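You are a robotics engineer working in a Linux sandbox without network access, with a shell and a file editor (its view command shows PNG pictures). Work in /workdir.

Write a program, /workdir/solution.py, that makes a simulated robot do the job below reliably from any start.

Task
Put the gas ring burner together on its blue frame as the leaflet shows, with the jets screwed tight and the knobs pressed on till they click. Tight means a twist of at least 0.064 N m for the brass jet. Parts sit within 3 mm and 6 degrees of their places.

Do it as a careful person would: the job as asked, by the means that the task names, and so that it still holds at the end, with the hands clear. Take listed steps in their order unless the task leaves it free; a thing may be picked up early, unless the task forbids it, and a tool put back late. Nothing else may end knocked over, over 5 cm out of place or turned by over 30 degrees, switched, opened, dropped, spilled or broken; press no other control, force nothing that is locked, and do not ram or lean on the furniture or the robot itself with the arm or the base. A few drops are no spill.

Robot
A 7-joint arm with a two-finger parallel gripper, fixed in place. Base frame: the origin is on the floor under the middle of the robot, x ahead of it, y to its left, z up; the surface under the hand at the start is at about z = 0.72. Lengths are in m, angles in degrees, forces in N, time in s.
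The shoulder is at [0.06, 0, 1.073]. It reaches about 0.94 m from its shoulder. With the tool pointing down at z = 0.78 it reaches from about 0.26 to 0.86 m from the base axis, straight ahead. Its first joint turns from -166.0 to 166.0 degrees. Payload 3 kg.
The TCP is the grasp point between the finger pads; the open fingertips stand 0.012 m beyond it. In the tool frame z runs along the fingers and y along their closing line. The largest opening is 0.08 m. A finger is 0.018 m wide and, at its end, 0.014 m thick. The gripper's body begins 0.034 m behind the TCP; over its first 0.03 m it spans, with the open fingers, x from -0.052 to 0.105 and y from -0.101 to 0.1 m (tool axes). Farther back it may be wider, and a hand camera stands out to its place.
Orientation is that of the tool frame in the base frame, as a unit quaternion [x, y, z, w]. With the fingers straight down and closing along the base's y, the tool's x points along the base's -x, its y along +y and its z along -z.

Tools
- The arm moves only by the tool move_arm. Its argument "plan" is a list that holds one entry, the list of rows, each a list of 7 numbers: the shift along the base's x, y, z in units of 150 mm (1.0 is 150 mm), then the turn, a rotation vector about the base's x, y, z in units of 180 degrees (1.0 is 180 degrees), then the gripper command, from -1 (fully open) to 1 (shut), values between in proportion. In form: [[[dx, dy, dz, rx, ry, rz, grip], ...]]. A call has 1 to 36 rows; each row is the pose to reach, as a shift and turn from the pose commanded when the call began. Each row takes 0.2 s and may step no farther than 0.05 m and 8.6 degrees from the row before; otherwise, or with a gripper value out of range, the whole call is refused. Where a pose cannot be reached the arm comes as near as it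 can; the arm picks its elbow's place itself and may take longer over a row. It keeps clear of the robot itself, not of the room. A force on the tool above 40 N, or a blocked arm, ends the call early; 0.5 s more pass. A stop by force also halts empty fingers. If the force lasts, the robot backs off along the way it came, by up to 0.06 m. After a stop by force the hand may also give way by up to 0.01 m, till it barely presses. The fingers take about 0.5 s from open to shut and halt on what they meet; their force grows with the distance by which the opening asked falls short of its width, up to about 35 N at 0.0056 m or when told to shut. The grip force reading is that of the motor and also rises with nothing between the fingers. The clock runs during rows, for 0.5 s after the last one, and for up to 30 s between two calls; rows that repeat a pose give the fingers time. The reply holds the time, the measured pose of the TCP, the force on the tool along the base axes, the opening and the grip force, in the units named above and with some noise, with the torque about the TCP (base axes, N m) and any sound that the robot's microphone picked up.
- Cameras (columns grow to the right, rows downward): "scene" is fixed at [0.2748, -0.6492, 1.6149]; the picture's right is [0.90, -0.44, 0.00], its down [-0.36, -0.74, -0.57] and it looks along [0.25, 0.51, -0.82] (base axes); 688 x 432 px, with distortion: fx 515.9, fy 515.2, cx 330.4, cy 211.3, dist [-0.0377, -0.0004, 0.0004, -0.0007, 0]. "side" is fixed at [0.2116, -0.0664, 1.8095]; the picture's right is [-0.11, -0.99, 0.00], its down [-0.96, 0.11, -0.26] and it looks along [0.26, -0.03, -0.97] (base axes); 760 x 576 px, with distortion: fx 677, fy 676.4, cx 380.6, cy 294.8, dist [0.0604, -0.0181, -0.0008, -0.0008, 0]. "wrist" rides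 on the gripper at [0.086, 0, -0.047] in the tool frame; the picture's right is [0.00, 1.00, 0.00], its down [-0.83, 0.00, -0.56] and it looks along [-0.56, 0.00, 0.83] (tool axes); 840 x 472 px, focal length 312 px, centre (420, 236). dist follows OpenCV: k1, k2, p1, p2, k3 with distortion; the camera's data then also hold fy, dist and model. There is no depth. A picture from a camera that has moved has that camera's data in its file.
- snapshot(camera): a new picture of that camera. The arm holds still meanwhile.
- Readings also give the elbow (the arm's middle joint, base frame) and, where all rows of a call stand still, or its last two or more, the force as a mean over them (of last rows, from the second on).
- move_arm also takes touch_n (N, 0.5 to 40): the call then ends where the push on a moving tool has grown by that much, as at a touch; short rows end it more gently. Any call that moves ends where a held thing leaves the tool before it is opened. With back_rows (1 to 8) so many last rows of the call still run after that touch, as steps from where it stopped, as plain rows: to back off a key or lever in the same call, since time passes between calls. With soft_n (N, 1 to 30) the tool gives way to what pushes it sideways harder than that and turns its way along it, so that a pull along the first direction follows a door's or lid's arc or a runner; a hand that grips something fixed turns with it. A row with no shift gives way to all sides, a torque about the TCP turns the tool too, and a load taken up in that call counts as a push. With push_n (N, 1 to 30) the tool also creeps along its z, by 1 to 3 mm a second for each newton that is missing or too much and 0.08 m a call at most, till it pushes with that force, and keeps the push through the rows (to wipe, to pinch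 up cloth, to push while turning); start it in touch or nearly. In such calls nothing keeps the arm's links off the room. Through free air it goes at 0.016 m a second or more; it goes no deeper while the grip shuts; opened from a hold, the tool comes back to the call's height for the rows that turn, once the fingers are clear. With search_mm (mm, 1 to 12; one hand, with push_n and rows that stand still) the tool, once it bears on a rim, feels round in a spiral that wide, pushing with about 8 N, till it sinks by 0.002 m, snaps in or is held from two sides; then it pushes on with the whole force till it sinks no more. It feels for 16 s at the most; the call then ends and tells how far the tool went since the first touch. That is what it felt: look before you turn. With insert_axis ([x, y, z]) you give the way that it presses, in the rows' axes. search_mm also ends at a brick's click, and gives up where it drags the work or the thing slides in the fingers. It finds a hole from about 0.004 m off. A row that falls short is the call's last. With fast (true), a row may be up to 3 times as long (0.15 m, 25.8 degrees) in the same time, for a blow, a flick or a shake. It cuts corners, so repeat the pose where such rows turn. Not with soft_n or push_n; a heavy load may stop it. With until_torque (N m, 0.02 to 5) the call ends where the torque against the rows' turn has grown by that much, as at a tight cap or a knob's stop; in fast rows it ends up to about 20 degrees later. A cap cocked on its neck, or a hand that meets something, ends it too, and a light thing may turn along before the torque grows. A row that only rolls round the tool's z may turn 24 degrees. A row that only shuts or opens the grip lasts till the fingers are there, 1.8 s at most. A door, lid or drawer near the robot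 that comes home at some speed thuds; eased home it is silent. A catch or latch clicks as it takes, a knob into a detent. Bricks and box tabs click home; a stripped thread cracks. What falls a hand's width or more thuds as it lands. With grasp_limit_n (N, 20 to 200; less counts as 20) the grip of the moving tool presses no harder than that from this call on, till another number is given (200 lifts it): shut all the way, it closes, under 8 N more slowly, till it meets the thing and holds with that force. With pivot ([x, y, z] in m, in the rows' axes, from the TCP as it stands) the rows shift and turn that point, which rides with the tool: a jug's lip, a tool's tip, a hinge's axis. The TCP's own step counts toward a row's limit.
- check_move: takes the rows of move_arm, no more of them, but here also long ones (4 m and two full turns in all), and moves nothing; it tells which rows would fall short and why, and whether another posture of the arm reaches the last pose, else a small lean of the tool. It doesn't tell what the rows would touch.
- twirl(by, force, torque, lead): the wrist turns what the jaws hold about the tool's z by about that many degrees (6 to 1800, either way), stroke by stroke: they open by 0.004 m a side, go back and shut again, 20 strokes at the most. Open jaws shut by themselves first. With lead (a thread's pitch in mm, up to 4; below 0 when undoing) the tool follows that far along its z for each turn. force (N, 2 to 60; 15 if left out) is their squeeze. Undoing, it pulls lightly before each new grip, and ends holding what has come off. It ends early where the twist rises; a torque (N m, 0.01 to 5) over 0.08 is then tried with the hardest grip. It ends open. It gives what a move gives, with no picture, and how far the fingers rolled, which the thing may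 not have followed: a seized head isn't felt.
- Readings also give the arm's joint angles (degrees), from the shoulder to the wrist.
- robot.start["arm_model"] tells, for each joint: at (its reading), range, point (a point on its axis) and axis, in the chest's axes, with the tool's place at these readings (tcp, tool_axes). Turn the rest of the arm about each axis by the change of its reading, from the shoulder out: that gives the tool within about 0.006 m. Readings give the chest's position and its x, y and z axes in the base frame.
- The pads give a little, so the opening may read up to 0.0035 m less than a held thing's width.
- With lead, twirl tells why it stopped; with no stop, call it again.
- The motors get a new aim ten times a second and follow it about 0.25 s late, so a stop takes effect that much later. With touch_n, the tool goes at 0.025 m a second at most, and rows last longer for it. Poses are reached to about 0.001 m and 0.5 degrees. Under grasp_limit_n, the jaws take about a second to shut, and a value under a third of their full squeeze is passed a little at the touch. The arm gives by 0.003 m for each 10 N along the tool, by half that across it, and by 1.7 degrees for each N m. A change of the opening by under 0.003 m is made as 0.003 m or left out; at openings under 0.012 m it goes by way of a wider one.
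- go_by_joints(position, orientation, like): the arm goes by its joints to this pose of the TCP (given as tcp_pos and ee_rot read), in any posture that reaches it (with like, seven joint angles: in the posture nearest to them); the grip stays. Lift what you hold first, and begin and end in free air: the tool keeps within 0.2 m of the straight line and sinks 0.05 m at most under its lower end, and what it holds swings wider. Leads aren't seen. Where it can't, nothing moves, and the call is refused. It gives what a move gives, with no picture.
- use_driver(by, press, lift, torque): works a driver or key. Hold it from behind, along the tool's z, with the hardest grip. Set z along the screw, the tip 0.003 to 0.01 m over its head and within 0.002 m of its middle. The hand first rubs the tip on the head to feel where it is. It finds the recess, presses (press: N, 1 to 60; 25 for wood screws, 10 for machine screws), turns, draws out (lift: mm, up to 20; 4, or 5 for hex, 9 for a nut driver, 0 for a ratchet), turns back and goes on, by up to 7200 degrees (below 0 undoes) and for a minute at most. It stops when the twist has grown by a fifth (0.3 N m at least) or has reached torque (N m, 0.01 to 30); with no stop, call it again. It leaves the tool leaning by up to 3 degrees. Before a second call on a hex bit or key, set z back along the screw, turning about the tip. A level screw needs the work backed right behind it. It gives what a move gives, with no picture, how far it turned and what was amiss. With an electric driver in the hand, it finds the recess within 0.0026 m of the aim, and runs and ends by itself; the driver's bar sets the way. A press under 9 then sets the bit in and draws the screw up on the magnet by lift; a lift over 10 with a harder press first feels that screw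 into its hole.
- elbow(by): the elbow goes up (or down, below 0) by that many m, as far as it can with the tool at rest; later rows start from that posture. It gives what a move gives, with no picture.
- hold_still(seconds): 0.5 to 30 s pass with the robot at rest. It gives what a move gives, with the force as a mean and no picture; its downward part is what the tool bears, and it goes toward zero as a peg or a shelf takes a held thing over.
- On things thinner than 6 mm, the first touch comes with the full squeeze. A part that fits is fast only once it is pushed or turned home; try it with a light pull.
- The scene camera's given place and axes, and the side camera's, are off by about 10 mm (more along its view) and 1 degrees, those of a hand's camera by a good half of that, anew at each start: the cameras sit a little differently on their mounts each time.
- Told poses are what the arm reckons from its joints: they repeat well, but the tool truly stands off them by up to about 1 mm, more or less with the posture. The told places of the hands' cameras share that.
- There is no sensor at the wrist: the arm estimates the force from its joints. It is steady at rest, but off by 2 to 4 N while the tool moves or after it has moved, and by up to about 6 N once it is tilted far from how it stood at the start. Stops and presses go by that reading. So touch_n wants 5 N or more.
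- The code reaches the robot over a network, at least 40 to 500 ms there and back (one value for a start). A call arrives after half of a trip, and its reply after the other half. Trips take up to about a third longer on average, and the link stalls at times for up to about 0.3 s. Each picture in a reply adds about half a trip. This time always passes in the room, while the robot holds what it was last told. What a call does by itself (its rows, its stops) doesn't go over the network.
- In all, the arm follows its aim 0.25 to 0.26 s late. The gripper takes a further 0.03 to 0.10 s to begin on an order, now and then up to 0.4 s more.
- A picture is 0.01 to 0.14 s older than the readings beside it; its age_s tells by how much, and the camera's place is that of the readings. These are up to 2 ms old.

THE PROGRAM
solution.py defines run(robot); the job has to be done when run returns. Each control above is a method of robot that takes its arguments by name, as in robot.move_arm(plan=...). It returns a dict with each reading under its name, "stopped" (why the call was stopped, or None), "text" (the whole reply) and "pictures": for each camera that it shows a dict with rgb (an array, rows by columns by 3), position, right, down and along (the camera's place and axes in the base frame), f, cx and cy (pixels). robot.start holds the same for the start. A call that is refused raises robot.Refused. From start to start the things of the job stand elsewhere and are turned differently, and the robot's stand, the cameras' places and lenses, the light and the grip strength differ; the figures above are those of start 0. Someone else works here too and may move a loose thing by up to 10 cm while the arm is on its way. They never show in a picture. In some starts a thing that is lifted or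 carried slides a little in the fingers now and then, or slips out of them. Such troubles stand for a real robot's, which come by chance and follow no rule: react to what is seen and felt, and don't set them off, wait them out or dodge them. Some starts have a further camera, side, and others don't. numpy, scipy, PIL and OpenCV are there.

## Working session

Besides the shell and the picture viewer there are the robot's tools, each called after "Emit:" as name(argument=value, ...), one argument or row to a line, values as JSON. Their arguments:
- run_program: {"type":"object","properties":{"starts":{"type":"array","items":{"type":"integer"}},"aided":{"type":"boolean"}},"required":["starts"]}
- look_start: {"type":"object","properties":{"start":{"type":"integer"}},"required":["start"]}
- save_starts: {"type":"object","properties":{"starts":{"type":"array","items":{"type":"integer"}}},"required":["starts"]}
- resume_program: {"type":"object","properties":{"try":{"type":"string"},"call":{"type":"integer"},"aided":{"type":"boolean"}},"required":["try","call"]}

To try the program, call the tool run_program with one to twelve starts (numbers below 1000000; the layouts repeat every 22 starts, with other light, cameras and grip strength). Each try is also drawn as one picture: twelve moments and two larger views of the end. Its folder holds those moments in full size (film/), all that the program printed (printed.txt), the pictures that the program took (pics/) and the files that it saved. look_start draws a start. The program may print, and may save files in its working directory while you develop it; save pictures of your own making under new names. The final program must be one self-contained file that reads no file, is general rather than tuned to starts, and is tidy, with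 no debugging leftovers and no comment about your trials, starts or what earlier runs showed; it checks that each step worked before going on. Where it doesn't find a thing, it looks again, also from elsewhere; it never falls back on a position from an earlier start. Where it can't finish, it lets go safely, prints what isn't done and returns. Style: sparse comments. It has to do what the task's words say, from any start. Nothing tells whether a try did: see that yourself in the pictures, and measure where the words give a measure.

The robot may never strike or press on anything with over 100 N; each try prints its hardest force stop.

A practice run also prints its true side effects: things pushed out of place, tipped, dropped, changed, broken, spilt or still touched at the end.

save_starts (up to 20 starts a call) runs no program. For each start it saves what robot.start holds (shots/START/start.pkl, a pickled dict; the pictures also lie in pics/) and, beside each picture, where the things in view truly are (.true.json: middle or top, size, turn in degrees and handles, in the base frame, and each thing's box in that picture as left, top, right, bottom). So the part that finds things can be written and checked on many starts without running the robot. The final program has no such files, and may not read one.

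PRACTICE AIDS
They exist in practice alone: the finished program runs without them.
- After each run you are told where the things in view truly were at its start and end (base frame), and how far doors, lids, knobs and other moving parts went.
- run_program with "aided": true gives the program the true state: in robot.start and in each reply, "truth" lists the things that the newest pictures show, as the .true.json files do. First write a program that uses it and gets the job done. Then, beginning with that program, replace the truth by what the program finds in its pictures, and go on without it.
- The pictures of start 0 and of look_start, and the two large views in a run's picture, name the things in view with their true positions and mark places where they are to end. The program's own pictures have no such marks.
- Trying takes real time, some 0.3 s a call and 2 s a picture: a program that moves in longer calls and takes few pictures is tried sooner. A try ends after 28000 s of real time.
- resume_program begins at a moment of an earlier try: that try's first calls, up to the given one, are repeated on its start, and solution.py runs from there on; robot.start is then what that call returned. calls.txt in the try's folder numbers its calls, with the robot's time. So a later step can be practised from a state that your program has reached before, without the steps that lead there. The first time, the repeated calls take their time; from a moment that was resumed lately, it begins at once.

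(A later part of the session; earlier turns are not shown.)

```bash
cd /workdir; cat src/h_survey.py src/i_handle.py src/j_job.py
```

```text
# ---------------------------------------------------------------- getting about and finding things

SURVEY = [(-200, -200), (50, -270), (60, 380), (-210, 300)]


class Scout:
    def __init__(self, robot):
        self.arm = Arm(robot)
        self.bench = Bench(self.arm)
        self.eyes = Eyes(self.arm, self.bench)

    def bearing(self, point):
        return heading(point - self.arm.chain.shoulder)

    def travel(self, goal, opening=None):
        arm, bench = self.arm, self.bench
        path = bench.route(goal, opening)
        if path is None:
            raise Trouble("no free way")
        if opening is not None:
            arm.grip = 1 - opening / 0.04
        if not arm.follow(path):
            raise Trouble(f"the arm was stopped: {arm.stopped}")
        upright = arm.chain.solve(arm.pose)
        if upright is not None and norm(arm.chain.forward(upright)[1][3] - arm.reply["elbow"]) > 0.07:
            arm.take(arm.robot.elbow(by=0.3))
        if norm(arm.pose.p - goal.p) > 3 * MM and not (arm.line(goal) and norm(arm.pose.p - goal.p) < 5 * MM):
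            raise Trouble("the arm fell short")

    def view_of(self, target, distance, turn=0, tilt=0, opening=None):
        """A picture of a point from about that far, turned by about `turn` from the arm's own direction."""
        bench = self.bench
        ways = itertools.product((1, 1.2, 1.45, 1.8), (0, -25, 25, -50, 50, -90, 90), (0, -12, 12, -25, 25, -40))
        for far, swerve, lean in sorted(ways, key=lambda w: 100 * (w[0] - 1) + abs(w[1]) / 2 + abs(w[2])):
            R = tool(self.bearing(target) + turn + swerve, tilt + lean)
            hand = Pose(target - R @ (CAMERA.p + far * distance * CAMERA.R[:, 2]), R)
            if hand.p[2] > bench.floor and bench.access(hand, 0.08, rise=0.05) > 0.012 and bench.route(hand, opening):
                self.travel(hand, opening)
                return self.eyes.look()
        raise Trouble("no place to look from")

    def find_frame(self, views):
        arm, eyes = self.arm, self.eyes
        for turn in (0, 0, -40, 40, -80, 80):
            middle = spot_frame(views)
            if middle is None:
                arm.line(Pose(arm.pose.p, tool(self.bearing(arm.pose.p) + turn, -10)))
                views = [View(arm.robot.snapshot(camera="scene")["pictures"]["scene"]), eyes.look()]
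                continue
            yaw = self.bearing(middle)
            goal = Pose(middle - rz(yaw)[:, 0] * 0.12 + 0.27 * UP, tool(yaw, 15))
            arm.follow(swing(arm.pose, goal, arm.chain.shoulder, wrap(yaw + 90 - heading(arm.pose.R[:, 1]))))
            views = [eyes.look()]
            middle = spot_frame(views)
            if middle is not None:
                frame = Thing(FRAME, Pose(middle))
                fits = [eyes.measure(frame, views, Pose(middle, rz(a)), (8, 8, 0, 0, 0, 10), (16, 10, 6, 3), FRAME.outlines[:1])
                        for a in range(0, 360, 15)]
                best = max(fits, key=lambda f: f.share)
                if best.share > 0.7:
                    frame.pose = best.pose
                    return frame, views[0]
        raise Trouble("the blue frame is not to be seen")

    def get_bearings(self):
        """Finds the frame and the camera's true seat; gives pictures of the whole worktop."""
        arm, bench, eyes = self.arm, self.bench, self.eyes
        first = eyes.wrist_view(arm.robot.start)
        if eyes.find_pads(first):
            first.cam = first.hand * eyes.mount
        fixed = [View(pic) for name, pic in arm.robot.start["pictures"].items() if name != "wrist"]
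        bench.frame, overview = self.find_frame(fixed + [first])
        bench.things = [bench.frame] + [Thing(LEAFLET, bench.frame.pose * Pose([0.12, y, 0])) for y in (-0.14, 0.14)]
        bench.floor = bench.top + 0.13
        views = [overview] + self.survey()
        middle = bench.frame.pose([-0.04, 0, 0.03])
        views += [self.view_of(middle, 0.22, turn, tilt) for turn, tilt in ((85, 10), (0, -10), (-75, 10))]
        arm.jaws(0.016)
        narrow = eyes.look()
        if eyes.calibrate(views, [first, overview, views[-1], narrow]).share < 0.6:
            raise Trouble("the frame's outline does not fit the pictures")
        for view in views:
            view.cam = view.hand * eyes.mount
        eyes.find_leaflet(views)
        return views

    def survey(self, shift=(0, 0), turn=0):
        frame = self.bench.frame.pose
        return [self.view_of(frame([*np.add(at, shift) * MM, 0]), 0.34, turn, 15, 0.08) for at in SURVEY]


# ---------------------------------------------------------------- taking parts up and setting them down

class Handler(Scout):
    def take_stock(self, views):
        """Measures the loose parts that the pictures show, and forgets those that are no longer there."""
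        bench, eyes = self.bench, self.eyes
        for thing in bench.loose():
            if max(eyes.sight(v, thing) for v in views) > 3:
                fit = eyes.settle(thing, views, doubt=4, turn=False)
                if DEBUG and not fit.sound: print('  gone?', thing.kind.name, '%.2f %d' % (fit.share, fit.count), 'sight %.1f' % max(eyes.sight(v, thing) for v in views))

    def inspect(self, thing, hand, opening):
        """Measures a part from just short of the grasp; True if it is about where it was thought to be."""
        bench, eyes = self.bench, self.eyes
        stands = [hand.shifted(way * far) for far in (0.07, 0.1, 0.14) for way in (-hand.R[:, 2], UP)]
        stands = [p for p in stands if bench.room(p, opening) > 0.005 and bench.posture(p) is not None]
        if stands:
            self.travel(stands[0], opening)
            views = [eyes.look()]
        else:
            views = [self.view_of(thing.middle, 0.18, opening=opening)]
        foot = np.r_[thing.middle[:2], bench.top]
        guesses = [thing.pose] + (rests(JET, foot) if thing.kind is JET else [])
        fit = eyes.settle(thing, views, guesses, turn=False)
        if DEBUG: print('  inspect', thing.kind.name, np.round((fit.pose([0, 0, thing.kind.height / 2]) - thing.middle) / MM, 1), 'share %.2f n %d err %.2f' % (fit.share, fit.count, fit.error), self.arm.robot.versus(thing.kind, fit.pose, views[0]))
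        if not fit.sound:
            bench.things.remove(thing)
            raise Trouble(f"the {thing.kind.name} is not where it was", foot)
        before, thing.pose = thing.pose, fit.pose
        self.take_stock(views)
        return norm(before.p - fit.pose.p) < 0.008 and norm(before.R[:, 2] - fit.pose.R[:, 2]) < 0.3

    def pick(self, thing, planner):
        """Takes a part up as planner(thing) says, and gives the goal of that plan."""
        arm, bench = self.arm, self.bench
        plan, steady = planner(thing), False
        for _ in range(3):
            if plan and not steady:
                steady = self.inspect(thing, thing.pose * plan[0].hand, plan[0].gap)
                plan = planner(thing)
        if not plan or not steady:
            raise Trouble(f"the {thing.kind.name} cannot be taken as it lies")
        grasp, goal, _ = plan
        hand = thing.pose * grasp.hand
        self.travel(hand.raised(0.025), grasp.gap)
        if not self.descend(hand):
            arm.shift(0.04 * UP)
            raise Trouble(f"the fingers met something at the {thing.kind.name}")
        arm.jaws(0)
        if DEBUG: print('  shut %.1f of %.1f' % (arm.opening / MM, grasp.width / MM), 'tilt %.0f' % np.degrees(np.arcsin(hand.R[2, 0])), 'cost %.1f' % plan[2], 'grip', arm.reply['grip_force'], 'off', np.round((arm.pose.p - hand.p) / MM, 1))
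        if abs(arm.opening - grasp.width) > 3.5 * MM:
            arm.jaws(max(grasp.gap, arm.opening + 4 * MM))
            arm.shift(0.04 * UP)
            raise Trouble(f"the fingers did not get hold of the {thing.kind.name}")
        bench.held, bench.in_hand, self.width = thing, grasp.hand.inv(), arm.opening
        bench.in_hand.p += (arm.pose.inv() * hand).p * [1, 0, 1]
        if not arm.shift(0.03 * UP, step=0.015):
            raise Trouble(f"the {thing.kind.name} did not come up: {arm.stopped}")
        return goal

    def descend(self, hand, force=8):
        """Goes to a pose, ready to stop at a touch; True if it got there."""
        for more in (0, 3):
            if self.arm.line(hand, step=0.005, touch_n=force + more) or norm(self.arm.pose.p - hand.p) < 1.2 * MM:
                return True
            if DEBUG: print('  touch %.1f above' % ((self.arm.pose.p - hand.p)[2] / MM), self.arm.stopped[:60], self.arm.force)
        return False

    def holding(self):
        return self.bench.held is not None and self.arm.opening > self.width - 4 * MM

    def check_grip(self, view):
        """Brings what is known of the held part's place between the pads up to date."""
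        bench, name = self.bench, self.bench.held.kind.name
        if not self.holding():
            raise Trouble(f"the {name} has slipped out")
        still = self.eyes.measure_held(view, spread=(0.4, 0.2, 0.1, 0.1, 0.3, 0.5))
        slid = self.eyes.measure_held(view)
        if DEBUG: print('  held', *['%s %.2f/%.2f' % (np.round(f.x * [1e3, 1e3, 1e3, 1, 1, 1], 1), f.share, f.error) for f in (still, slid)], self.arm.robot.versus(bench.held.kind, self.arm.pose * bench.in_hand, view))
        if slid.sound and slid.quality > still.quality + 0.15:
            bench.in_hand = slid.pose
        elif still.sound:
            bench.in_hand = still.pose

    def release(self, rise=0.06):
        arm, bench = self.arm, self.bench
        thing = bench.held
        gaps = [self.width + play * MM for play in (12, 8, 5)]
        gap = next((g for g in gaps if bench.room(arm.pose, g) > 2 * MM), self.width + 3.4 * MM)
        thing.pose, bench.held = arm.pose * bench.in_hand, None
        arm.jaws(gap)
        arm.follow(between(arm.pose, arm.pose.raised(0.016), 0.008) + between(arm.pose.raised(0.016), arm.pose.raised(rise)))

    def landing(self, in_hand, kind, spot, R):
        """The part's pose as it comes down on a spot, with the tool's axes R and the fingertips clear."""
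        part = Pose(R=R) * in_hand
        low = min(part(kind.points)[:, 2].min() - 0.5 * MM, (finger_points(0.02) @ R.T)[:, 2].min() - 1.6 * MM)
        return Pose([spot[0], spot[1], spot[2] + part.p[2] - low], part.R)

    def resting_goals(self, thing):
        """For each grasp, places to leave a part: upright where that can be done, else where it can be stood up next."""
        bench, lying = self.bench, thing.pose.lean > 10
        spots, swerves, known = bench.free_spots(thing), range(-180, 180, 30), {}

        def can_be_stood(k, along):
            if (k, along) not in known:
                known[k, along] = any(
                    all(bench.access(pinch((0, 0, 7), yaw + off, tilt, 1.8).shifted(spots[k]), 0.04, [thing]) > 5 * MM
                        for off in (-12, 12)) for yaw, tilt in ((along, 40), (along + 180, -20)))
            return known[k, along]

        def goals(grasp):
            in_hand, ways = grasp.hand.inv(), []
            for tilt in (48, 42, 35, 30, 20, 10, 0, -10, -20, -25, -28) if lying else ():
                lean = Pose(R=tool(0, tilt) @ in_hand.R).lean
                ways += [(lean / 20 + abs(swerve) / 100, tilt, swerve) for swerve in swerves if lean < 28]
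            if not ways:
                tilt = np.degrees(np.arcsin((thing.pose * grasp.hand).R[2, 0]))
                ways = [(6 * lying + abs(swerve) / 100, tilt, swerve) for swerve in swerves]
            for cost, k, tilt, swerve in sorted((c + k / 6, k, t, s) for c, t, s in ways for k in range(len(spots)))[:80]:
                goal = self.landing(in_hand, thing.kind, spots[k], tool(self.bearing(spots[k]) + swerve, tilt))
                if goal.lean < 35 or can_be_stood(k, round(heading(goal.R[:, 2]), -1)):
                    yield cost, goal
        return goals

    def moving_plan(self, thing):
        bench, goals = self.bench, self.resting_goals(thing)
        return bench.plan(thing, handling_grasps(thing, bench.top), goals) or bench.plan(thing, tight_grasps(thing, bench.top), goals)

    def next_to_move(self, things):
        """One of the parts, if it can be moved; else a neighbour that is in its way."""
        bench = self.bench
        for thing in things:
            if self.moving_plan(thing):
                return thing
        for thing in things:
            for other in bench.blockers(thing, handling_grasps(thing, bench.top) + tight_grasps(thing, bench.top)):
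                if self.moving_plan(other):
                    return other
        raise Trouble(f"the {things[0].kind.name} cannot be got at", things[0].middle)

    def set_down(self, goal):
        arm, bench = self.arm, self.bench
        thing, hand = bench.held, goal * bench.in_hand.inv()
        self.travel(hand.raised(0.02))
        self.check_grip(self.eyes.look())
        hand = self.landing(bench.in_hand, thing.kind, np.r_[goal.p[:2], bench.top], hand.R) * bench.in_hand.inv()
        if not self.descend(hand, 7) and arm.pose.p[2] > hand.p[2] + 0.006:
            arm.shift(0.03 * UP)
            raise Trouble(f"something is in the way of the {thing.kind.name}")
        self.release(0.04)
        if thing.pose.lean < 35:
            thing.pose = Pose([*thing.pose.p[:2], bench.top], rz(thing.pose.yaw))

    def put_aside(self):
        """Leaves the held part on a free spot of the worktop."""
        bench = self.bench
        thing, grasp = bench.held, Grasp(bench.in_hand.inv(), self.width / MM, 0, 0)
        for _, goal in self.resting_goals(thing)(grasp):
            if bench.access(goal * grasp.hand, self.width + 3 * MM) > 0:
                return self.set_down(goal)
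        raise Trouble(f"no place to leave the {thing.kind.name}")


# ---------------------------------------------------------------- the job

TIGHT = 0.08


class Job(Handler):
    def find_parts(self, views, near=None):
        """Searches the pictures, then looks again from more and more places, till no part is missing."""
        def looks():
            yield views
            if near is not None:
                yield [self.view_of(near, 0.3, turn, 10, 0.08) for turn in (-30, 40)]
            for shift, turn in (((0, 0), 0), ((-70, 60), 50), ((40, -50), -50)):
                yield self.survey(shift, turn) + [self.view_of(self.bench.frame.pose([-0.15, 0, 0]), 0.34, turn, 15)]

        for more in looks():
            if more and Search(self.eyes, more).run():
                return True
        return False

    def mounting_plan(self, thing, seat):
        bench = self.bench
        if thing.pose.lean > 10:
            return None
        poses = [bench.frame.pose * seat.pose * Pose(R=rz(a)) for a in seat.turns]

        def goals(grasp):
            return sorted([(bench.twist(p * grasp.hand), p) for p in poses], key=lambda g: g[0])

        return bench.plan(thing, mounting_grasps(thing.kind), goals)

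    def fetch(self, seat):
        """Takes up a part for a seat, and gives the pose in which it is to go there."""
        bench = self.bench
        for _ in range(10):
            things = sorted(bench.loose(seat.kind), key=lambda t: (t.pose.lean > 10, norm(t.middle - bench.chain.shoulder)))
            if not things:
                raise Trouble(f"no {seat.kind.name} is to be seen")
            for thing in things:
                if self.mounting_plan(thing, seat):
                    if thing.kind is RING:
                        self.find_bosses(thing)
                    return self.pick(thing, lambda part: self.mounting_plan(part, seat))
            self.set_down(self.pick(self.next_to_move(things), self.moving_plan))
        raise Trouble(f"the {seat.kind.name} cannot be brought to hand")

    def find_bosses(self, ring):
        views = [self.view_of(ring.middle, 0.2, turn, -15, 0.08) for turn in (-50, 0, 50)]
        fit = self.eyes.settle(ring, views)
        if DEBUG: print('  ring', '%.2f' % fit.share, self.arm.robot.versus(RING, fit.pose, views[0]))
        if fit.sound:
            ring.pose = fit.pose

    def above(self, goal):
        """How far the held part is over its goal."""
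        return (self.arm.pose * self.bench.in_hand).p[2] - goal.p[2]

    def feel_in(self, force, width):
        self.arm.rows([(np.zeros(3), np.zeros(3))] * 3, push_n=force, search_mm=width, insert_axis=[0, 0, -1])
        if DEBUG: self.arm.robot.show('search')

    def insert(self, seat, goal):
        """Lowers the held part onto its seat; True if it went all the way."""
        arm, bench, eyes = self.arm, self.bench, self.eyes
        self.travel((goal * bench.in_hand.inv()).raised(seat.entry + 0.012))
        view = eyes.look()
        self.check_grip(view)
        fit = eyes.measure(bench.frame, [view], spread=(0.4, 0.4, 0.1, 0, 0, 0.1), reaches=(3, 2, 2))
        if DEBUG: print('  frame', np.round(fit.x[[0, 1, 2, 5]] * [1e3, 1e3, 1e3, 1], 2), '%.2f %d' % (fit.share, fit.count))
        if fit.sound:
            goal = fit.pose * bench.frame.pose.inv() * goal
        hand = goal * bench.in_hand.inv()
        if bench.room(hand, self.width + 3 * MM) < 0.5 * MM or bench.posture(hand) is None:
            raise Trouble(f"the {seat.kind.name} sits badly in the fingers")
        arm.line(hand.raised(seat.entry + 0.004))
        home = {JET: 6 * MM, KNOB: 7 * MM}.get(seat.kind, 1.5 * MM)
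        arm.line(hand.raised(-0.003), step=0.004, touch_n=7, settle=1)
        if DEBUG: print('  down %.1f' % (self.above(goal) / MM), bool(arm.stopped), arm.force)
        if self.above(goal) > home and self.holding():
            self.feel_in(10, 3)
            if DEBUG: print('  felt %.1f' % (self.above(goal) / MM), np.round((arm.pose.p - hand.p) / MM, 1))
        if seat.kind is KNOB and self.holding():
            self.feel_in(30, 2)
            if DEBUG: print('  pressed %.1f' % (self.above(goal) / MM), np.round((arm.pose.p - hand.p) / MM, 1))
            home = 1.5 * MM
        if self.above(goal) < home and self.holding():
            return True
        arm.line(Pose(arm.pose.p + (seat.entry + 0.01) * UP, hand.R), step=0.01)
        return False

    def screw(self, seat, goal):
        arm, bench = self.arm, self.bench
        thing, rolled = bench.held, 0
        thing.pose, bench.held = goal, None
        for _ in range(4):
            arm.take(arm.robot.twirl(by=720, force=20, torque=TIGHT, lead=1.0))
            if DEBUG: arm.robot.show('twirl')
            arm.grip = 1 - arm.opening / 0.04
            if arm.stopped:
                break
            arm.line(Pose(np.r_[arm.pose.p[:2], goal.p[2] + 0.0155], arm.pose.R), touch_n=8)
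        if DEBUG: arm.robot.extra(self, goal)
        arm.shift(0.06 * UP, step=0.015)

    def mount(self, seat):
        bench = self.bench
        goal = self.fetch(seat)
        thing = bench.held
        if not any(self.insert(seat, goal) for _ in range(2)):
            raise Trouble(f"the {seat.kind.name} does not go in")
        if seat.kind is JET:
            self.screw(seat, goal)
        else:
            self.release()
        thing.pose, thing.seat = goal, seat
        view = self.eyes.look()
        guesses = [goal * Pose(R=rz(a)) for a in ((0, 20, 40) if seat.kind is JET else (0,))]
        fit = max((self.eyes.measure(thing, [view], g, (0.3, 0.3, 3, 0, 0, 15 * (seat.kind is JET)), (8, 5, 3, 2)) for g in guesses), key=lambda f: f.quality)
        if DEBUG: print('  placed', np.round(fit.x[:3] / MM, 1), '%.2f %d' % (fit.share, fit.count), self.arm.robot.versus(thing.kind, goal, view))

    def recover(self, trouble):
        arm, bench = self.arm, self.bench
        near = trouble.args[1] if len(trouble.args) > 1 else None
        if self.holding():
            self.put_aside()
        elif bench.held:
            near = np.r_[arm.pose.p[:2], bench.top]
            bench.things.remove(bench.held)
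            bench.held = None
        if any(len(bench.all(kind)) < n for kind, n in PARTS.items()):
            self.find_parts([], near)

    def fill(self, seat):
        for _ in range(4):
            try:
                if DEBUG: print('[%.0f s, call %d] %s' % (self.arm.reply['clock'], self.arm.robot.n, seat.kind.name))
                return self.mount(seat)
            except Trouble as trouble:
                print("Trying again:", trouble.args[0])
                self.recover(trouble)
        raise Trouble(f"the {seat.kind.name} could not be mounted")


def run(robot):
    if DEBUG: robot = Spy(robot)
    job = Job(robot)
    try:
        views = job.get_bearings()
        if DEBUG: robot.note(job)
        job.find_parts(views)
        job.bench.floor = job.bench.top + 0.06
        for seat in SEATS:
            job.fill(seat)
        job.view_of(job.bench.frame.pose([-0.03, 0, 0.06]), 0.25)
    except Trouble as trouble:
        print("Not finished:", trouble.args[0])
    finally:
        if DEBUG: robot.save()
```

```bash
cd /workdir; cat spy.py ld.py tr.py p1.py x3.py; ls runs; ls runs/* | head -40
```

```text
import json
np.set_printoptions(precision=4, suppress=True, linewidth=220)
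NAMES = {'air sleeve': SLEEVE, 'outer burner ring': RING, 'inner burner head': HEAD, 'large brass crown': LARGE_CROWN, 'small brass crown': SMALL_CROWN, 'pan support': SUPPORT, 'brass jet': JET, 'red valve knob': KNOB}
import builtins
LOG = open('log.txt', 'w')
def print(*a):
    builtins.print(*a, file=LOG); LOG.flush()
    if not str(a[0]).startswith((' ', '[', 'MOUNT', 'FRAME', 'LEAFLET')): builtins.print(*a)


class Spy:
    def __init__(self, robot):
        self.r, self.start, self.Refused = robot, robot.start, robot.Refused
        self.n, self.log, self.last, self.truth, self.truths = 0, {}, robot.start, list(robot.start.get('truth') or []), {}
        self.log[0] = [self.last['tcp_pos'], self.last['ee_rot'], self.last['opening']]
        self.texts = open('texts.txt', 'w'); self.pic = 0; self.job = self.was = None

    def __getattr__(self, name):
        def call(**kw):
            d = getattr(self.r, name)(**kw); self.n += 1
            if 'tcp_pos' in d: self.last = d
            if d.get('truth'): self.moved(d['truth']); self.truth = d['truth']
            self.texts.write('#%d %s %s\n   %s\n' % (self.n, name, {k: (len(v[0]) if k == 'plan' else v) for k, v in kw.items()}, ' | '.join(l for l in d['text'].split('\n') if not l.startswith(('chest', 'elbow', 'joints allow')))[:900])); self.texts.flush()
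            if self.odd(d, ('stopped', 'fingers rolled', 'strokes', 'mean force')) and name not in ('snapshot', 'elbow'): print('  ~%d' % self.n, self.odd(d, ('stopped', 'mean force')))
            if name == 'snapshot':
                self.log[self.n] = [self.last['tcp_pos'], self.last['ee_rot'], self.last['opening']]; self.truths[self.n] = d.get('truth'); self.pic = self.n
            return d
        return call

    def moved(self, new):
        held = self.job.bench.held if self.job else None
        for b in new:
            old = [a for a in self.truth if a['name'] == b['name']]
            if old and min(norm(np.subtract(a['centre'], b['centre'])) for a in old) > .004 and NAMES.get(b['name']) is not (held.kind if held else None) and NAMES.get(b['name']) is not self.was:
                print('MOVED #%d' % self.n, b['name'], [a['centre'] for a in old if min(norm(np.subtract(a['centre'], c['centre'])) for c in new) > .004], '->', b['centre'], b['tilt'])
        self.was = held.kind if held else None

    def odd(self, d, more=()):
        return [l for l in d['text'].split('\n') if l and not l.startswith(('clock', 'tcp_pos', 'ee_rot', 'ft_force', 'moment', 'opening', 'grip_force', 'joint angles', 'elbow', 'chest', 'joints allow') + more)]

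    def show(self, tag):
        d = self.last
        print('  %s #%d' % (tag, self.n), 'F', d['ft_force'], 'op', d['opening'], self.odd(d))

    def note(self, job):
        self.job = job
        print('MOUNT', [*job.eyes.mount.p.tolist(), *rotvec(job.eyes.mount.R).tolist()])
        print('FRAME', [*job.bench.frame.pose.p.tolist(), job.bench.frame.pose.yaw])
        L = job.bench.things[1].pose
        print('LEAFLET', [*L.p.tolist(), L.yaw])

    def versus(self, kind, pose, view):
        c = pose([-.018, 0, .04]) if kind is SUPPORT else pose([0, 0, kind.height / 2])
        ts = [t for t in self.truth if NAMES.get(t['name']) is kind]
        if not ts: return 'pic %d' % self.pic
        t = min(ts, key=lambda t: norm(t['centre'] - c)); d = (t['centre'] - c) / MM
        R = rz(heading(view.hand.R[:, 1]) - 90)
        y = {RING: wrap(t['yaw'] + 90 - pose.yaw, 180), SUPPORT: wrap(t['yaw'] - pose.yaw)}.get(kind)
        return 'pic %d TRUE %s tilt %d/%.0f' % (self.pic, np.round(d @ R, 1), t['tilt'], pose.lean) + ('' if y is None else ' yaw %.0f' % y)

    def extra(self, job, goal):
        pass

    def save(self):
        json.dump(self.log, open('hands.json', 'w')); json.dump(self.truths, open('truths.json', 'w'))
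from dev import *
import glob as _g
exec(source(sorted(_g.glob('/workdir/src/*.py'))))
class Run:
    def __init__(s,d):
        s.d=d=sorted(_g.glob(f'/workdir/runs/{d}*'),key=len)[0]; s.h={int(k):v for k,v in json.load(open(d+'/hands.json')).items()}
        fs=sorted([f for f in _g.glob(d+'/pics/*.png') if int(os.path.basename(f).split('_')[0])>0],key=lambda f:int(os.path.basename(f).split('_')[0]))
        s.f=dict(zip(sorted(s.h)[1:],fs)); s.f[0]=d+'/pics/000_wrist.png'
        s.mount=CAMERA
        for l in open(d+('/log.txt' if os.path.exists(d+'/log.txt') else '/printed.txt')):
            if l.startswith('MOUNT'): x=eval(l[5:]); s.mount=Pose(x[:3],rot(x[3:]))
    def pic(s,n,f=None):
        f=f or s.f[n]; p=json.load(open(f[:-3]+'json')); p['rgb']=cv2.imread(f)[...,::-1].copy(); return p
    def view(s,n):
        p,q,op=s.h[n]; v=View(s.pic(n),opening=op)
        if 'wrist' in s.f[n]: v.hand=Pose(p,v.told.R@CAMERA.R.T); v.cam=v.hand*s.mount
        else: v.opening=None
        return v
    def fixed(s): return [View(s.pic(0,f)) for f in sorted(_g.glob(s.d+'/pics/000_s*.png'))]
if __name__=='__main__':
    import argparse
    p=argparse.ArgumentParser();p.add_argument('run');p.add_argument('n',type=int,nargs='+');p.add_argument('-c',type=int,default=3);p.add_argument('-s',type=float,default=1.25);p.add_argument('--crop',type=int,nargs=4,default=[170,130,670,472]);p.add_argument('-f',action='store_true');p.add_argument('-g',type=float,default=1)
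    a=p.parse_args();r=Run(a.run);ims=[]
    for n in a.n:
        im=cv2.imread(r.f[n]); c=a.crop
        if not a.f: im=im[c[1]:c[3],c[0]:c[2]]
        im=np.ascontiguousarray(im); cv2.putText(im,str(n),(4,16),0,.55,(0,255,255),1); ims.append(im)
    mont(ims,'/workdir/v/m.png',a.c,.75 if a.f and a.s==1.25 else a.s,gain=a.g)
import json,sys,glob,numpy as np
d=glob.glob(f'runs/{sys.argv[1]}')[0]; T=json.load(open(d+'/truths.json')); last=None
names=sys.argv[2:]
for n,ts in T.items():
    cur=[(t['name'][-6:],t['centre'],t['yaw'],t['tilt']) for t in ts if any(k in t['name'] for k in names)]
    ch=[c for c in cur if last is None or c not in last]
    if ch: print(n,*ch)
    last=cur
# offline: plan the whole job on true layouts
from d1 import *
import ld
ld.DEBUG=False
def world(n):
    st=pickle.load(open(f'shots/{n}/start.pkl','rb'))
    class R: start=st
    job=Job(R()); b=job.bench
    kinds={k.name:k for k in [*PARTS,RACK,FRAME,LEAFLET]}
    b.things=[Thing(kinds[k],Pose(p,R)) for k,p,R in pickle.load(open(f'v/world{n}.pkl','rb'))]; b.frame=b.things[0]
    return job,b
def tilt(h): return round(np.degrees(np.arcsin(h.R[2,0])))
def dry(n):
    job,b=world(n); out=[]; t0=time.time()
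    for seat in SEATS:
        for k in range(10):
            things = sorted(b.loose(seat.kind), key=lambda t: (t.pose.lean > 10, norm(t.middle - b.chain.shoulder)))
            if not things: out.append('unseen'); break
            ps=((t,job.mounting_plan(t,seat)) for t in things); t,p=next(((t,p) for t,p in ps if p),(None,None))
            if p:
                out.append('%s%s'%(seat.kind.name.split()[-1][:2],'(%d)'%tilt(t.pose*p[0].hand) if tilt(t.pose*p[0].hand) else '')); t.pose,t.seat=p[1],seat; break
            try: t=job.next_to_move(things)
            except Trouble: out.append('STUCK '+seat.kind.name+str(b.frame.pose.inv()(things[0].pose.p))); things[0].seat=seat; break
            p=job.moving_plan(t); h=t.pose*p[0].hand
            out.append('%s%s%s%d>%d%s'%('' if t.kind is seat.kind else t.kind.name.split()[-1][:2].upper()+':','up' if p[1].lean<35<t.pose.lean else 'mv','*' if p[0].cost>=1 and p[0].gap-p[0].width<.009 else '',tilt(h),tilt(p[1]*p[0].hand),'[%.0f]'%(b.access(h,p[0].gap)/MM) if b.access(h,p[0].gap)<.004 else ''))
            t.pose=Pose([*p[1].p[:2],.72],rz(p[1].yaw)) if p[1].lean<35 else p[1]
        else: out.append('LOOP')
    print(n,'%.0fs'%(time.time()-t0),' '.join(out),flush=True)
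if __name__=='__main__':
    for n in sys.argv[1:]: dry(int(n))


def run(robot):
    arm = Arm(robot)
    def yaw(): return wrap(heading(arm.pose.R[:, 1]) - 90)
    def say(tag):
        d = arm.reply; t = d.get('truth') or []
        js = [x for x in t if x['name'] == 'brass jet' and norm(np.subtract(x['centre'], arm.pose.p)[:2]) < .01]
        ss = [x for x in t if x['name'] == 'pan support' and x['centre'][1] > -.11]
        builtins.print(tag, 't %.1f yaw %.0f z %.1f' % (d['clock'], yaw(), arm.pose.p[2] * 1e3), np.round(arm.pose.p[:2], 4), d.get('fingers rolled'), d.get('strokes'), [l for l in d['text'].split('\n') if l.startswith(('heard', 'stopped'))], [(x['yaw'], x['centre'][2]) for x in js], [(x['centre'], x['tilt']) for x in ss])
    say('start')
    arm.jaws(0.024); p = arm.pose.p.copy()
    arm.shift(0.05 * UP); arm.line(Pose(arm.pose.p, tool(-45))); arm.line(Pose(p, tool(-45)))
    say('ready')
    for by in [30, 60] + [90] * 18:
        arm.take(robot.twirl(by=by, force=20, torque=0.08, lead=1.0)); say('tw %d' % by)
        arm.grip = 1 - arm.opening / 0.04
        if arm.stopped: break
    for tq in (0.08, 0.1, 0.12, 0.16, 0.2, 0.25, 0.3, 0.4, 0.6):
        arm.line(Pose(arm.pose.p, tool(-60)))
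        arm.take(robot.twirl(by=50, force=20, torque=tq, lead=1.0)); say('tq %.2f' % tq)
        arm.grip = 1 - arm.opening / 0.04
003_start0
004_start6
005_start0
006_start0
007_start0
007_start1
007_start10
007_start2
007_start3
007_start4
007_start5
007_start6
007_start7
007_start8
007_start9
008_start11
008_start12
008_start13
008_start14
008_start15
008_start16
008_start17
008_start18
008_start19
008_start20
008_start21
009_start0
010_start11
010_start12
010_start15
010_start2
010_start7
010_start8
011_start15
runs/003_start0:
calls.txt
film
film.png
pics
printed.txt
solution.py
x_C0.pkl
x_C0.png
x_a.pkl
x_a.png
x_b.pkl
x_b.png
x_c0.pkl
x_c0.png
x_f0.pkl
x_f0.png
x_f1.pkl
x_f1.png
x_f2.pkl
x_f2.png
x_h0.pkl
x_h0.png
x_j0.pkl
x_j0.png
x_j1.pkl
x_j1.png
x_k0.pkl
x_k0.png
x_l0.pkl
x_l0.png
x_l1.pkl
x_l1.png
x_l2.pkl
x_l2.png
x_l3.pkl
x_l3.png
x_l4.pkl
x_l4.png
x_l5.pkl
```

View /workdir/start0/pics/000_scene.png

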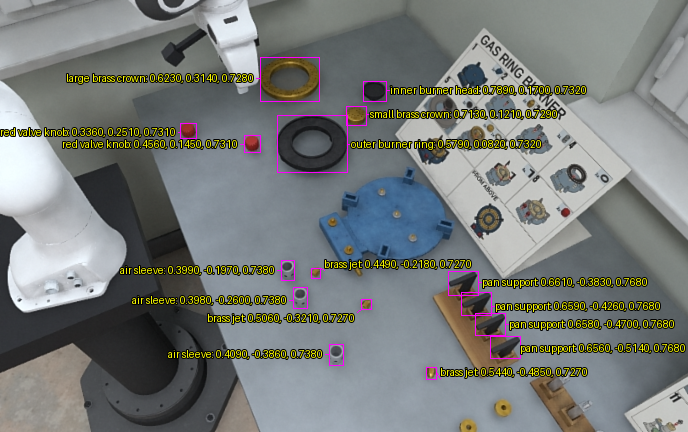

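```bash
cd /workdir; cat runs/010_start8/log.txt | cut -c1-220; echo; cat runs/010_start8/printed.txt | tail -40 | cut -c1-250
```

```text
  leaflet [0.96 0.71 0.68 0.58 0.42 0.36]
MOUNT [0.08857961169902569, 0.006758685417957512, -0.052280112511570366, -27.151991559956052, -26.62810301086112, 86.67442151860796]
FRAME [0.6500579812279655, -0.18005501803940938, 0.7203207841705516, -0.04049153461617808]
LEAFLET [0.7830181776832771, -0.21104687813966214, 0.7203207841705516, 0.1830425802865779]
  bosses 68.0 -0.18 next -0.09 n 13
  found outer ring [0.405 0.138 0.72 ] 67 share 0.95 n 536 err 0.35 True
  found large crown [0.812 0.22  0.72 ] 0 share 0.99 n 584 err 0.48 True
  found rack [ 0.707 -0.429  0.72 ] 2 share 0.87 n 395 err 0.65 True
  found support [ 0.705 -0.407  0.728] 2 share 0.69 n 65 err 0.48 True
  found support [ 0.703 -0.363  0.728] 2 share 0.70 n 107 err 0.42 True
  found support [ 0.706 -0.451  0.728] 2 share 0.75 n 123 err 0.49 True
  found support [ 0.708 -0.495  0.728] 1 share 0.78 n 172 err 0.48 True
  found inner head [0.658 0.008 0.72 ] 0 share 0.98 n 384 err 0.31 True
  found small crown [0.692 0.089 0.72 ] 0 share 0.95 n 308 err 0.53 True
  found knob [0.674 0.164 0.72 ] 0 share 0.81 n 124 err 0.64 True
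  found knob [0.798 0.078 0.72 ] 0 share 0.84 n 166 err 0.57 True
  found air sleeve [ 0.492 -0.39   0.72 ] 0 share 0.92 n 381 err 0.45 True
  found air sleeve [ 0.404 -0.275  0.72 ] 0 share 0.89 n 303 err 0.38 True
  found air sleeve [ 0.498 -0.017  0.72 ] 0 share 0.96 n 316 err 0.35 True
  found jet [ 0.444 -0.509  0.727] -9 share 1.00 n 90 err 0.37 True
  found jet [ 0.408 -0.432  0.727] -157 share 1.00 n 68 err 0.42 True
  found jet [ 0.61  -0.449  0.727] -135 share 1.00 n 105 err 0.37 True
[33 s, call 18] jet
  inspect jet [ 0.4 -0.2  0. ] share 1.00 n 57 err 0.24 pic 21 TRUE [-0.9 -0.3 -0.1] tilt 90/90
  shut 14.6 of 15.2 tilt 0 cost 6.9 grip 40.5 off [ 0.4 -0.1 -0.3]
  held [-0.5 -0.  -0.1 -0.  -0.1 -0. ] 1.00/0.37 [ 0.5  0.  -0.7 -0.1  0.5  0.1] 1.00/0.17 pic 28 TRUE [-0.4 -0.1 -0.5] tilt 90/90
  inspect jet [ 0.9  0.7 -0.6] share 1.00 n 57 err 0.34 pic 34 TRUE [-0.5  0.2 -0.1] tilt 90/90
  shut 14.7 of 15.2 tilt 45 cost 2.9 grip 40.9 off [-0.2 -0.1  0.1]
  held [-0.4 -0.1 -0.   0.  -0.1  0. ] 0.80/0.47 [ 0.2 -0.  -0.3  0.2 -0.7  0.1] 0.77/0.43 pic 42 TRUE [-0.4  0.3  0.1] tilt 20/20
  inspect jet [-1.   2.8  0. ] share 1.00 n 52 err 0.17 pic 47 TRUE [-0.2  0.5 -0.9] tilt 0/0
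  shut 13.1 of 13.5 tilt 0 cost 0.1 grip 40.7 off [ 0.1 -0.  -0.6]
  held [-0.3 -0.  -0.   0.  -0.  -0. ] 1.00/0.26 [-0.   0.  -0.2  0.  -0.7 -0. ] 1.00/0.24 pic 53 TRUE [ 0.   0.1 -0.4] tilt 0/0
  frame [-0.15 -0.06  0.04 -0.01] 0.91 905
  down 4.3 True [-1.7 -0.6  1.1]
  twirl #56 F [-0.8, -0.7, 1.7] op 0.0226 ['mean force: [-0.76, -0.65, 1.77]', 'fingers rolled: 720.0', 'strokes: 6']
  twirl #58 F [0.4, 0.1, 0.4] op 0.0226 ['mean force: [0.31, 0.15, 0.22]', 'fingers rolled: 692.0', 'strokes: 7', 'stopped: the twist at the wrist rose to the torque asked for']
  placed [0.  0.  0.2] 1.00 55 pic 60 TRUE [-0.   0.1  0.1] tilt 0/0
[224 s, call 60] jet
  inspect jet [0.2 1.  0. ] share 1.00 n 47 err 0.38 pic 62 TRUE [-0.3  0.2 -0.1] tilt 90/90
  shut 14.7 of 15.2 tilt -25 cost 2.3 grip 40.5 off [ 0.  -0.1  0.1]
  held [ 0.3  0.   0.  -0.   0.  -0. ] 0.91/0.39 [ 1.7  0.  -1.2 -0.3  1.8 -0.1] 1.00/0.27 pic 69 TRUE [-0.1  0.5  0.1] tilt 17/17
  inspect jet [ 3.6 -2.6  0. ] share 1.00 n 48 err 0.18 pic 74 TRUE [-0.7 -0.  -0.9] tilt 0/0
  shut 13.1 of 13.5 tilt 0 cost 0.2 grip 40.7 off [-0.2  0.7  0.2]
  held [ 0.1  0.  -0.   0.   0.  -0. ] 0.95/0.41 [ 0.5  0.  -0.4  0.1 -0.  -0.1] 0.95/0.40 pic 80 TRUE [ 0.1  0.1 -0.5] tilt 0/0
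  frame [-0.17  0.01  0.18  0.04] 0.85 644
  down 3.8 True [-1.1 -0.5  1.1]
  twirl #83 F [-0.4, 1.0, -0.5] op 0.0226 ['mean force: [-0.35, 1.02, -0.61]', 'fingers rolled: 720.0', 'strokes: 6']
  twirl #85 F [-2.3, 0.3, -0.2] op 0.0226 ['mean force: [-2.35, 0.24, -0.27]', 'fingers rolled: 693.0', 'strokes: 7', 'stopped: the twist at the wrist rose to the torque asked for']
  placed [-0.   0.2  0.1] 1.00 56 pic 87 TRUE [-0.   0.1  0.1] tilt 0/0
[381 s, call 87] jet
  inspect jet [-0.2  0.1  0. ] share 1.00 n 56 err 0.30 pic 90 TRUE [ 0.1 -0.4 -0.1] tilt 90/90
  shut 14.6 of 16.5 tilt 40 cost 4.8 grip 41.3 off [ 0.3  0.1 -0.2]
  held [ 0.4 -0.1  0.  -0.   0.1  0.1] 0.27/0.76 [ 0.5  0.1  0.3 -0.3  2.2 -0.1] 0.48/0.52 pic 97 TRUE [-1.   0.5 -2.3] tilt 23/27
  inspect jet [-3.   1.8  0. ] share 1.00 n 52 err 0.17 pic 102 TRUE [-0.4  0.2 -0.9] tilt 0/0
  shut 13.1 of 13.5 tilt 0 cost 0.1 grip 41.0 off [-0.3  0.1  0.6]
  held [-0.1 -0.  -0.  -0.   0.  -0. ] 1.00/0.29 [ 0.5 -0.  -0.4 -0.1 -0.4  0. ] 1.00/0.20 pic 109 TRUE [-0.4  0.1 -0.1] tilt 0/0
  frame [-0.61 -0.08 -0.06 -0.04] 0.87 611
  down 4.1 True [-1.1  0.3  1.8]
  twirl #112 F [0.6, 1.0, -0.2] op 0.0226 ['mean force: [0.52, 1.03, -0.04]', 'fingers rolled: 720.0', 'strokes: 6']
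  twirl #114 F [-1.2, 0.8, -0.7] op 0.0226 ['mean force: [-1.21, 0.77, -0.64]', 'fingers rolled: 701.0', 'strokes: 7', 'stopped: the twist at the wrist rose to the torque asked for']
  placed [-0.1  0.3 -0.1] 1.00 56 pic 116 TRUE [-1.   0.5  0.1] tilt 0/0
[552 s, call 116] air sleeve
  inspect air sleeve [-0.2  0.   0. ] share 0.87 n 162 err 0.38 pic 118 TRUE [ 0.1 -0.2 -0.3] tilt 0/0
  shut 24.6 of 25.0 tilt 0 cost 0.0 grip 41.2 off [ 0.2  0.  -0.5]
  held [ 0.3  0.   0.1  0.   0.1 -0. ] 0.97/0.44 [-1.5 -0.   0.6 -0.   3.4  0. ] 0.78/0.50 pic 124 TRUE [-0.2  0.2 -0.8] tilt 0/0
  frame [-0.55  0.06  0.11  0.01] 0.92 784
  down 3.7 True [-0.9 -0.1  1.9]
  ~127 ['the tool went since the first touch: [-0.0026, -0.0004, -0.0032]']
  search #127 F [-1.9, 0.6, 1.2] op 0.0246 ['mean force: [-1.77, 0.94, 7.89]', 'the tool went since the first touch: [-0.0026, -0.0004, -0.0032]', 'stopped in row 3: it sank and bears again, or is held from two sides; th
  felt -0.1 [-2.  -0.5 -0.1]
  placed [-0.4 -0.2 -1.8] 0.76 127 pic 130 TRUE [-2.1  0.1 -0.3] tilt 0/0
[577 s, call 130] air sleeve
  inspect air sleeve [-0.4  0.   0. ] share 0.87 n 163 err 0.35 pic 132 TRUE [ 0.4 -0.4 -0.3] tilt 0/0
  shut 25.0 of 25.0 tilt 0 cost 0.0 grip 40.9 off [0.2 0.3 0.1]
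  held [ 0.1 -0.   0.1  0.   0.2 -0. ] 0.97/0.44 [-1.8 -0.1  0.5  0.2  3.4  0.1] 0.77/0.46 pic 138 TRUE [ 0.6  0.1 -0.2] tilt 0/0
  frame [-1.48 -0.3  -0.04 -0.1 ] 0.77 455
  down -0.0 True [-0.8  0.4  1.4]
  placed [-0.5 -0.6 -1.6] 0.87 172 pic 143 TRUE [-1.  -0.9 -0.3] tilt 0/0
[597 s, call 143] air sleeve
  inspect air sleeve [-0.2 -0.4  0. ] share 0.89 n 168 err 0.40 pic 145 TRUE [ 0.2 -0.2 -0.3] tilt 0/0
  shut 25.0 of 25.0 tilt 0 cost 0.1 grip 40.8 off [ 0.5 -1.  -0.3]
  held [-0.2 -0.2 -0.   0.1  0.  -0. ] 0.90/0.49 [-1.5 -0.1  0.3  0.8  3.4  0. ] 0.75/0.56 pic 151 TRUE [ 0.6 -0.1 -0.4] tilt 1/0
  frame [-0.31  0.7   0.01 -0.01] 0.37 165
  down 3.5 True [-0.8  0.4  2.3]
  ~154 ['the tool went since the first touch: [-0.0016, -0.0013, -0.003]']
  search #154 F [0.3, 1.3, -0.6] op 0.025 ['mean force: [-0.94, 0.3, 8.19]', 'the tool went since the first touch: [-0.0016, -0.0013, -0.003]', 'stopped in row 3: it sank and bears again, or is held from two sides; the c
  felt 0.0 [-2.3 -1.7  0. ]
  placed [-0.4 -0.3 -2.1] 0.80 158 pic 157 TRUE [-2.3 -0.4 -0.3] tilt 0/0
[624 s, call 157] outer ring
  bosses 54.0 -0.64 next -0.03 n 24
  ring 0.97 pic 163 TRUE [ 0.3 -0.2 -0.3] tilt 0/0 yaw -0
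  inspect outer ring [ 0.1 -0.1  0. ] share 0.90 n 389 err 0.26 pic 165 TRUE [-0.2 -0.1 -0.3] tilt 0/0 yaw -0
  shut 34.7 of 34.0 tilt 0 cost 0.7 grip 40.9 off [-0.  -0.  -0.1]
  held [ 0.1  0.  -0.1  0.1 -0.1  0.1] 0.86/0.41 [ 0.1  0.1 -0.1  0.1 -0.2  0. ] 0.85/0.41 pic 173 TRUE [-0.4  0.6  0.1] tilt 0/0 yaw 0
  frame [-0.59  0.65 -0.1  -0.03] 0.44 161
  down 9.3 True [-0.4  0.2 -4.4]
  ~176 ['the tool went since the first touch: [-0.0013, -0.003, -0.0146]']
  search #176 F [0.8, -0.6, -4.2] op 0.0347 ['mean force: [-0.82, 0.55, 2.88]', 'the tool went since the first touch: [-0.0013, -0.003, -0.0146]', 'stopped in row 3: it sank and bears again, or is held from two sides; th
  felt 2.1 [-0.7 -2.6 -6. ]
  held [-0.1  0.1  0.   0.  -0.6 -0. ] 0.84/0.39 [-0.   0.1 -0.  -0.  -0.6 -0. ] 0.84/0.39 pic 179 TRUE [-0.5  0.4 -0.6] tilt 1/0 yaw -0
  frame [-0.6   0.6  -0.01 -0.05] 0.44 159
  down 8.3 True [-1.9 -0.4 -3.6]
  ~182 ['the tool went since the first touch: [0.0006, -0.0003, -0.008]']
  search #182 F [-1.1, 0.2, -3.7] op 0.0347 ['mean force: [-0.09, 0.16, 1.25]', 'the tool went since the first touch: [0.0006, -0.0003, -0.008]', 'stopped in row 3: it sank and bears again, or is held from two sides; the
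  felt 2.4 [ 0.6 -0.9 -6.4]
MOVED #183 air sleeve [] -> [0.65, -0.244, 0.768] 1
Trying again: the outer ring does not go in
MOVED #184 air sleeve [[0.65, -0.244, 0.768]] -> [0.654, -0.22, 0.76] 0
  held [ 0.1 -0.1 -0.   0.  -0.4 -0.1] 0.98/0.31 [ 0.1 -0.1 -0.   0.  -0.5 -0.1] 0.98/0.30 pic 185 TRUE [-0.3  0.4 -0.2] tilt 0/0 yaw -0
[686 s, call 188] outer ring
  bosses 0.0 -0.81 next -0.03 n 41
  ring 0.98 pic 196 TRUE [-0.1 -0.7 -0.3] tilt 0/0 yaw -0
  inspect outer ring [ 0.1 -0.3  0. ] share 0.92 n 389 err 0.28 pic 198 TRUE [-0.5  0.3 -0.3] tilt 0/0 yaw -0
  shut 34.7 of 34.0 tilt 0 cost 0.3 grip 40.8 off [0.1 0.1 0.3]
  held [ 0.2  0.1 -0.1  0.1 -0.1 -0.2] 0.88/0.30 [ 0.3  0.1 -0.1  0.1 -0.1 -0.3] 0.89/0.29 pic 204 TRUE [-0.1  0.4 -0.8] tilt 0/0 yaw -0
  frame [-1.   -0.03  0.01  0.  ] 0.53 118
  down 8.6 True [ 0.9  0.  -2.9]
  ~207 ['the tool went since the first touch: [-0.0003, 0.0009, -0.0076]']
  search #207 F [-0.8, 0.5, -1.0] op 0.0347 ['mean force: [-0.75, -0.42, 2.83]', 'the tool went since the first touch: [-0.0003, 0.0009, -0.0076]', 'stopped in row 3: it sank and bears again, or is held from two sides; t
  felt 6.3 [-0.3  0.9  0.1]
  held [-0.   0.   0.  -0.1  0.5 -0.2] 0.88/0.29 [ 0.   0.  -0.  -0.1  0.6 -0.2] 0.88/0.26 pic 210 TRUE [-0.6  0.5 -0.7] tilt 1/0 yaw -0
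  frame [-0.52  0.71 -0.01  0.04] 0.35 79
  down 9.4 True [ 1.1  0.7 -4.4]
  ~213 ['the tool went since the first touch: [-0.0007, 0.001, -0.008]']
  search #213 F [0.9, 0.0, -3.9] op 0.0347 ['mean force: [-1.15, -0.3, 2.1]', 'the tool went since the first touch: [-0.0007, 0.001, -0.008]', 'stopped in row 3: it sank and bears again, or is held from two sides; the co
  felt 6.2 [-0.5  0.6 -0.1]
Trying again: the outer ring does not go in
  held [-0.   0.  -0.   0.1 -0.1  0. ] 0.97/0.24 [-0.   0.  -0.   0.1 -0.1  0. ] 0.97/0.24 pic 216 TRUE [-0.4  0.1 -0.1] tilt 0/0 yaw 1
[739 s, call 219] outer ring
  bosses 0.0 -0.80 next -0.05 n 32
  ring 0.98 pic 226 TRUE [-0.1 -0.3 -0.3] tilt 0/0 yaw 1
  inspect outer ring [ 0.1 -0.1  0. ] share 0.98 n 412 err 0.25 pic 228 TRUE [-0.3  0.1 -0.3] tilt 0/0 yaw 1
  shut 34.7 of 34.0 tilt 0 cost 0.1 grip 41.0 off [ 0.  -0.2  0.4]
  held [ 0.  -0.2 -0.1 -0.  -0.2 -0.1] 0.86/0.34 [ 0.1 -0.2 -0.1  0.  -0.2 -0.1] 0.86/0.33 pic 234 TRUE [-0.9 -0.3 -0.6] tilt 0/0 yaw -0
  frame [-0.68  0.37 -0.01 -0.03] 0.49 245
  down 8.8 True [-0.6 -0.6 -3.6]
MOVED #237 air sleeve [[0.653, -0.222, 0.76]] -> [0.649, -0.224, 0.761] 5
  ~237 ['the tool went since the first touch: [0.0023, -0.0013, 0.0002]']
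  search #237 F [1.1, 1.0, 3.7] op 0.0347 ['mean force: [-0.69, -0.5, 3.48]', 'the tool went since the first touch: [0.0023, -0.0013, 0.0002]']
  felt 9.2 [ 2.7 -1.3  9.1]
  held [-0.  -0.  -0.1 -0.  -0.3  0. ] 0.86/0.34 [-0.  -0.  -0.2  0.  -0.3  0. ] 0.86/0.32 pic 240 TRUE [ 0.1  0.5 -0.8] tilt 0/0 yaw 0
  frame [-0.57  0.44 -0.04 -0.03] 0.49 241
  down 9.2 True [-0.1 -1.1 -2.7]
  ~243 ['the tool went since the first touch: [0.0028, -0.0012, 0.0003]']
  search #243 F [0.2, 0.9, 4.2] op 0.0347 ['mean force: [-1.39, -0.67, 3.44]', 'the tool went since the first touch: [0.0028, -0.0012, 0.0003]']
  felt 9.2 [ 3.6 -1.4  9.2]
Trying again: the outer ring does not go in
  held [ 0.   0.  -0.1 -0.  -0.1 -0. ] 1.00/0.29 [-0.1  0.  -0.2  0.  -0.1 -0.1] 1.00/0.27 pic 246 TRUE [-0.  -0.3  0.2] tilt 0/0 yaw 0
[816 s, call 249] outer ring
  bosses 0.0 -0.78 next -0.03 n 34
  ring 0.97 pic 256 TRUE [-0.3 -0.6 -0.3] tilt 0/0 yaw -0
  inspect outer ring [-0.  0.  0.] share 0.98 n 416 err 0.25 pic 258 TRUE [-0.7 -0.  -0.3] tilt 0/0 yaw -0
  shut 34.7 of 34.0 tilt 0 cost 0.0 grip 41.0 off [-0.3  0.1 -0.2]
  held [ 0.1 -0.2 -0.  -0.1  0.  -0.2] 0.92/0.27 [ 0.2 -0.2 -0.  -0.1  0.1 -0.1] 0.93/0.27 pic 264 TRUE [-0.  -0.3 -0. ] tilt 0/0 yaw -0
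  frame [-0.92  0.21 -0.02 -0.04] 0.52 224
  down 9.3 True [ 0.2  0.  -3. ]
  ~267 ['the tool went since the first touch: [0.0005, 0.0029, -0.0001]']
  search #267 F [-3.5, 0.0, 5.5] op 0.0347 ['mean force: [-0.61, -0.56, 3.41]', 'the tool went since the first touch: [0.0005, 0.0029, -0.0001]']
  felt 9.3 [0.9 2.6 8.9]
  held [ 0.  -0.  -0.   0.   0.2  0. ] 0.90/0.28 [-0.  -0.  -0.1  0.1  0.2 -0. ] 0.90/0.27 pic 270 TRUE [-0.4  0.2 -0.5] tilt 1/1 yaw 0
  frame [-0.61  0.29 -0.   -0.05] 0.56 238
  down 9.1 True [-0.6 -1.  -2.1]
  ~273 ['the tool went since the first touch: [0.0031, 0.0013, 0.0]']
  search #273 F [2.5, 1.5, 3.7] op 0.0347 ['mean force: [-0.32, -0.44, 3.64]', 'the tool went since the first touch: [0.0031, 0.0013, 0.0]']
  felt 9.4 [3.6 0.7 9.1]
Trying again: the outer ring does not go in
  held [ 0.6 -0.1  0.  -0.  -0.1 -1. ] 0.09/0.66 [ 0.2 -0.   6.2  0.5  0.1  0.1] 0.85/0.18 pic 276 TRUE [-0.8  0.1 -7.6] tilt 1/0 yaw -1
Not finished: the outer ring could not be mounted

MOVED #183 air sleeve [] -> [0.65, -0.244, 0.768] 1
Trying again: the outer ring does not go in
MOVED #184 air sleeve [[0.65, -0.244, 0.768]] -> [0.654, -0.22, 0.76] 0
Trying again: the outer ring does not go in
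MOVED #237 air sleeve [[0.653, -0.222, 0.76]] -> [0.649, -0.224, 0.761] 5
Trying again: the outer ring does not go in
Trying again: the outer ring does not go in
Not finished: the outer ring could not be mounted
```

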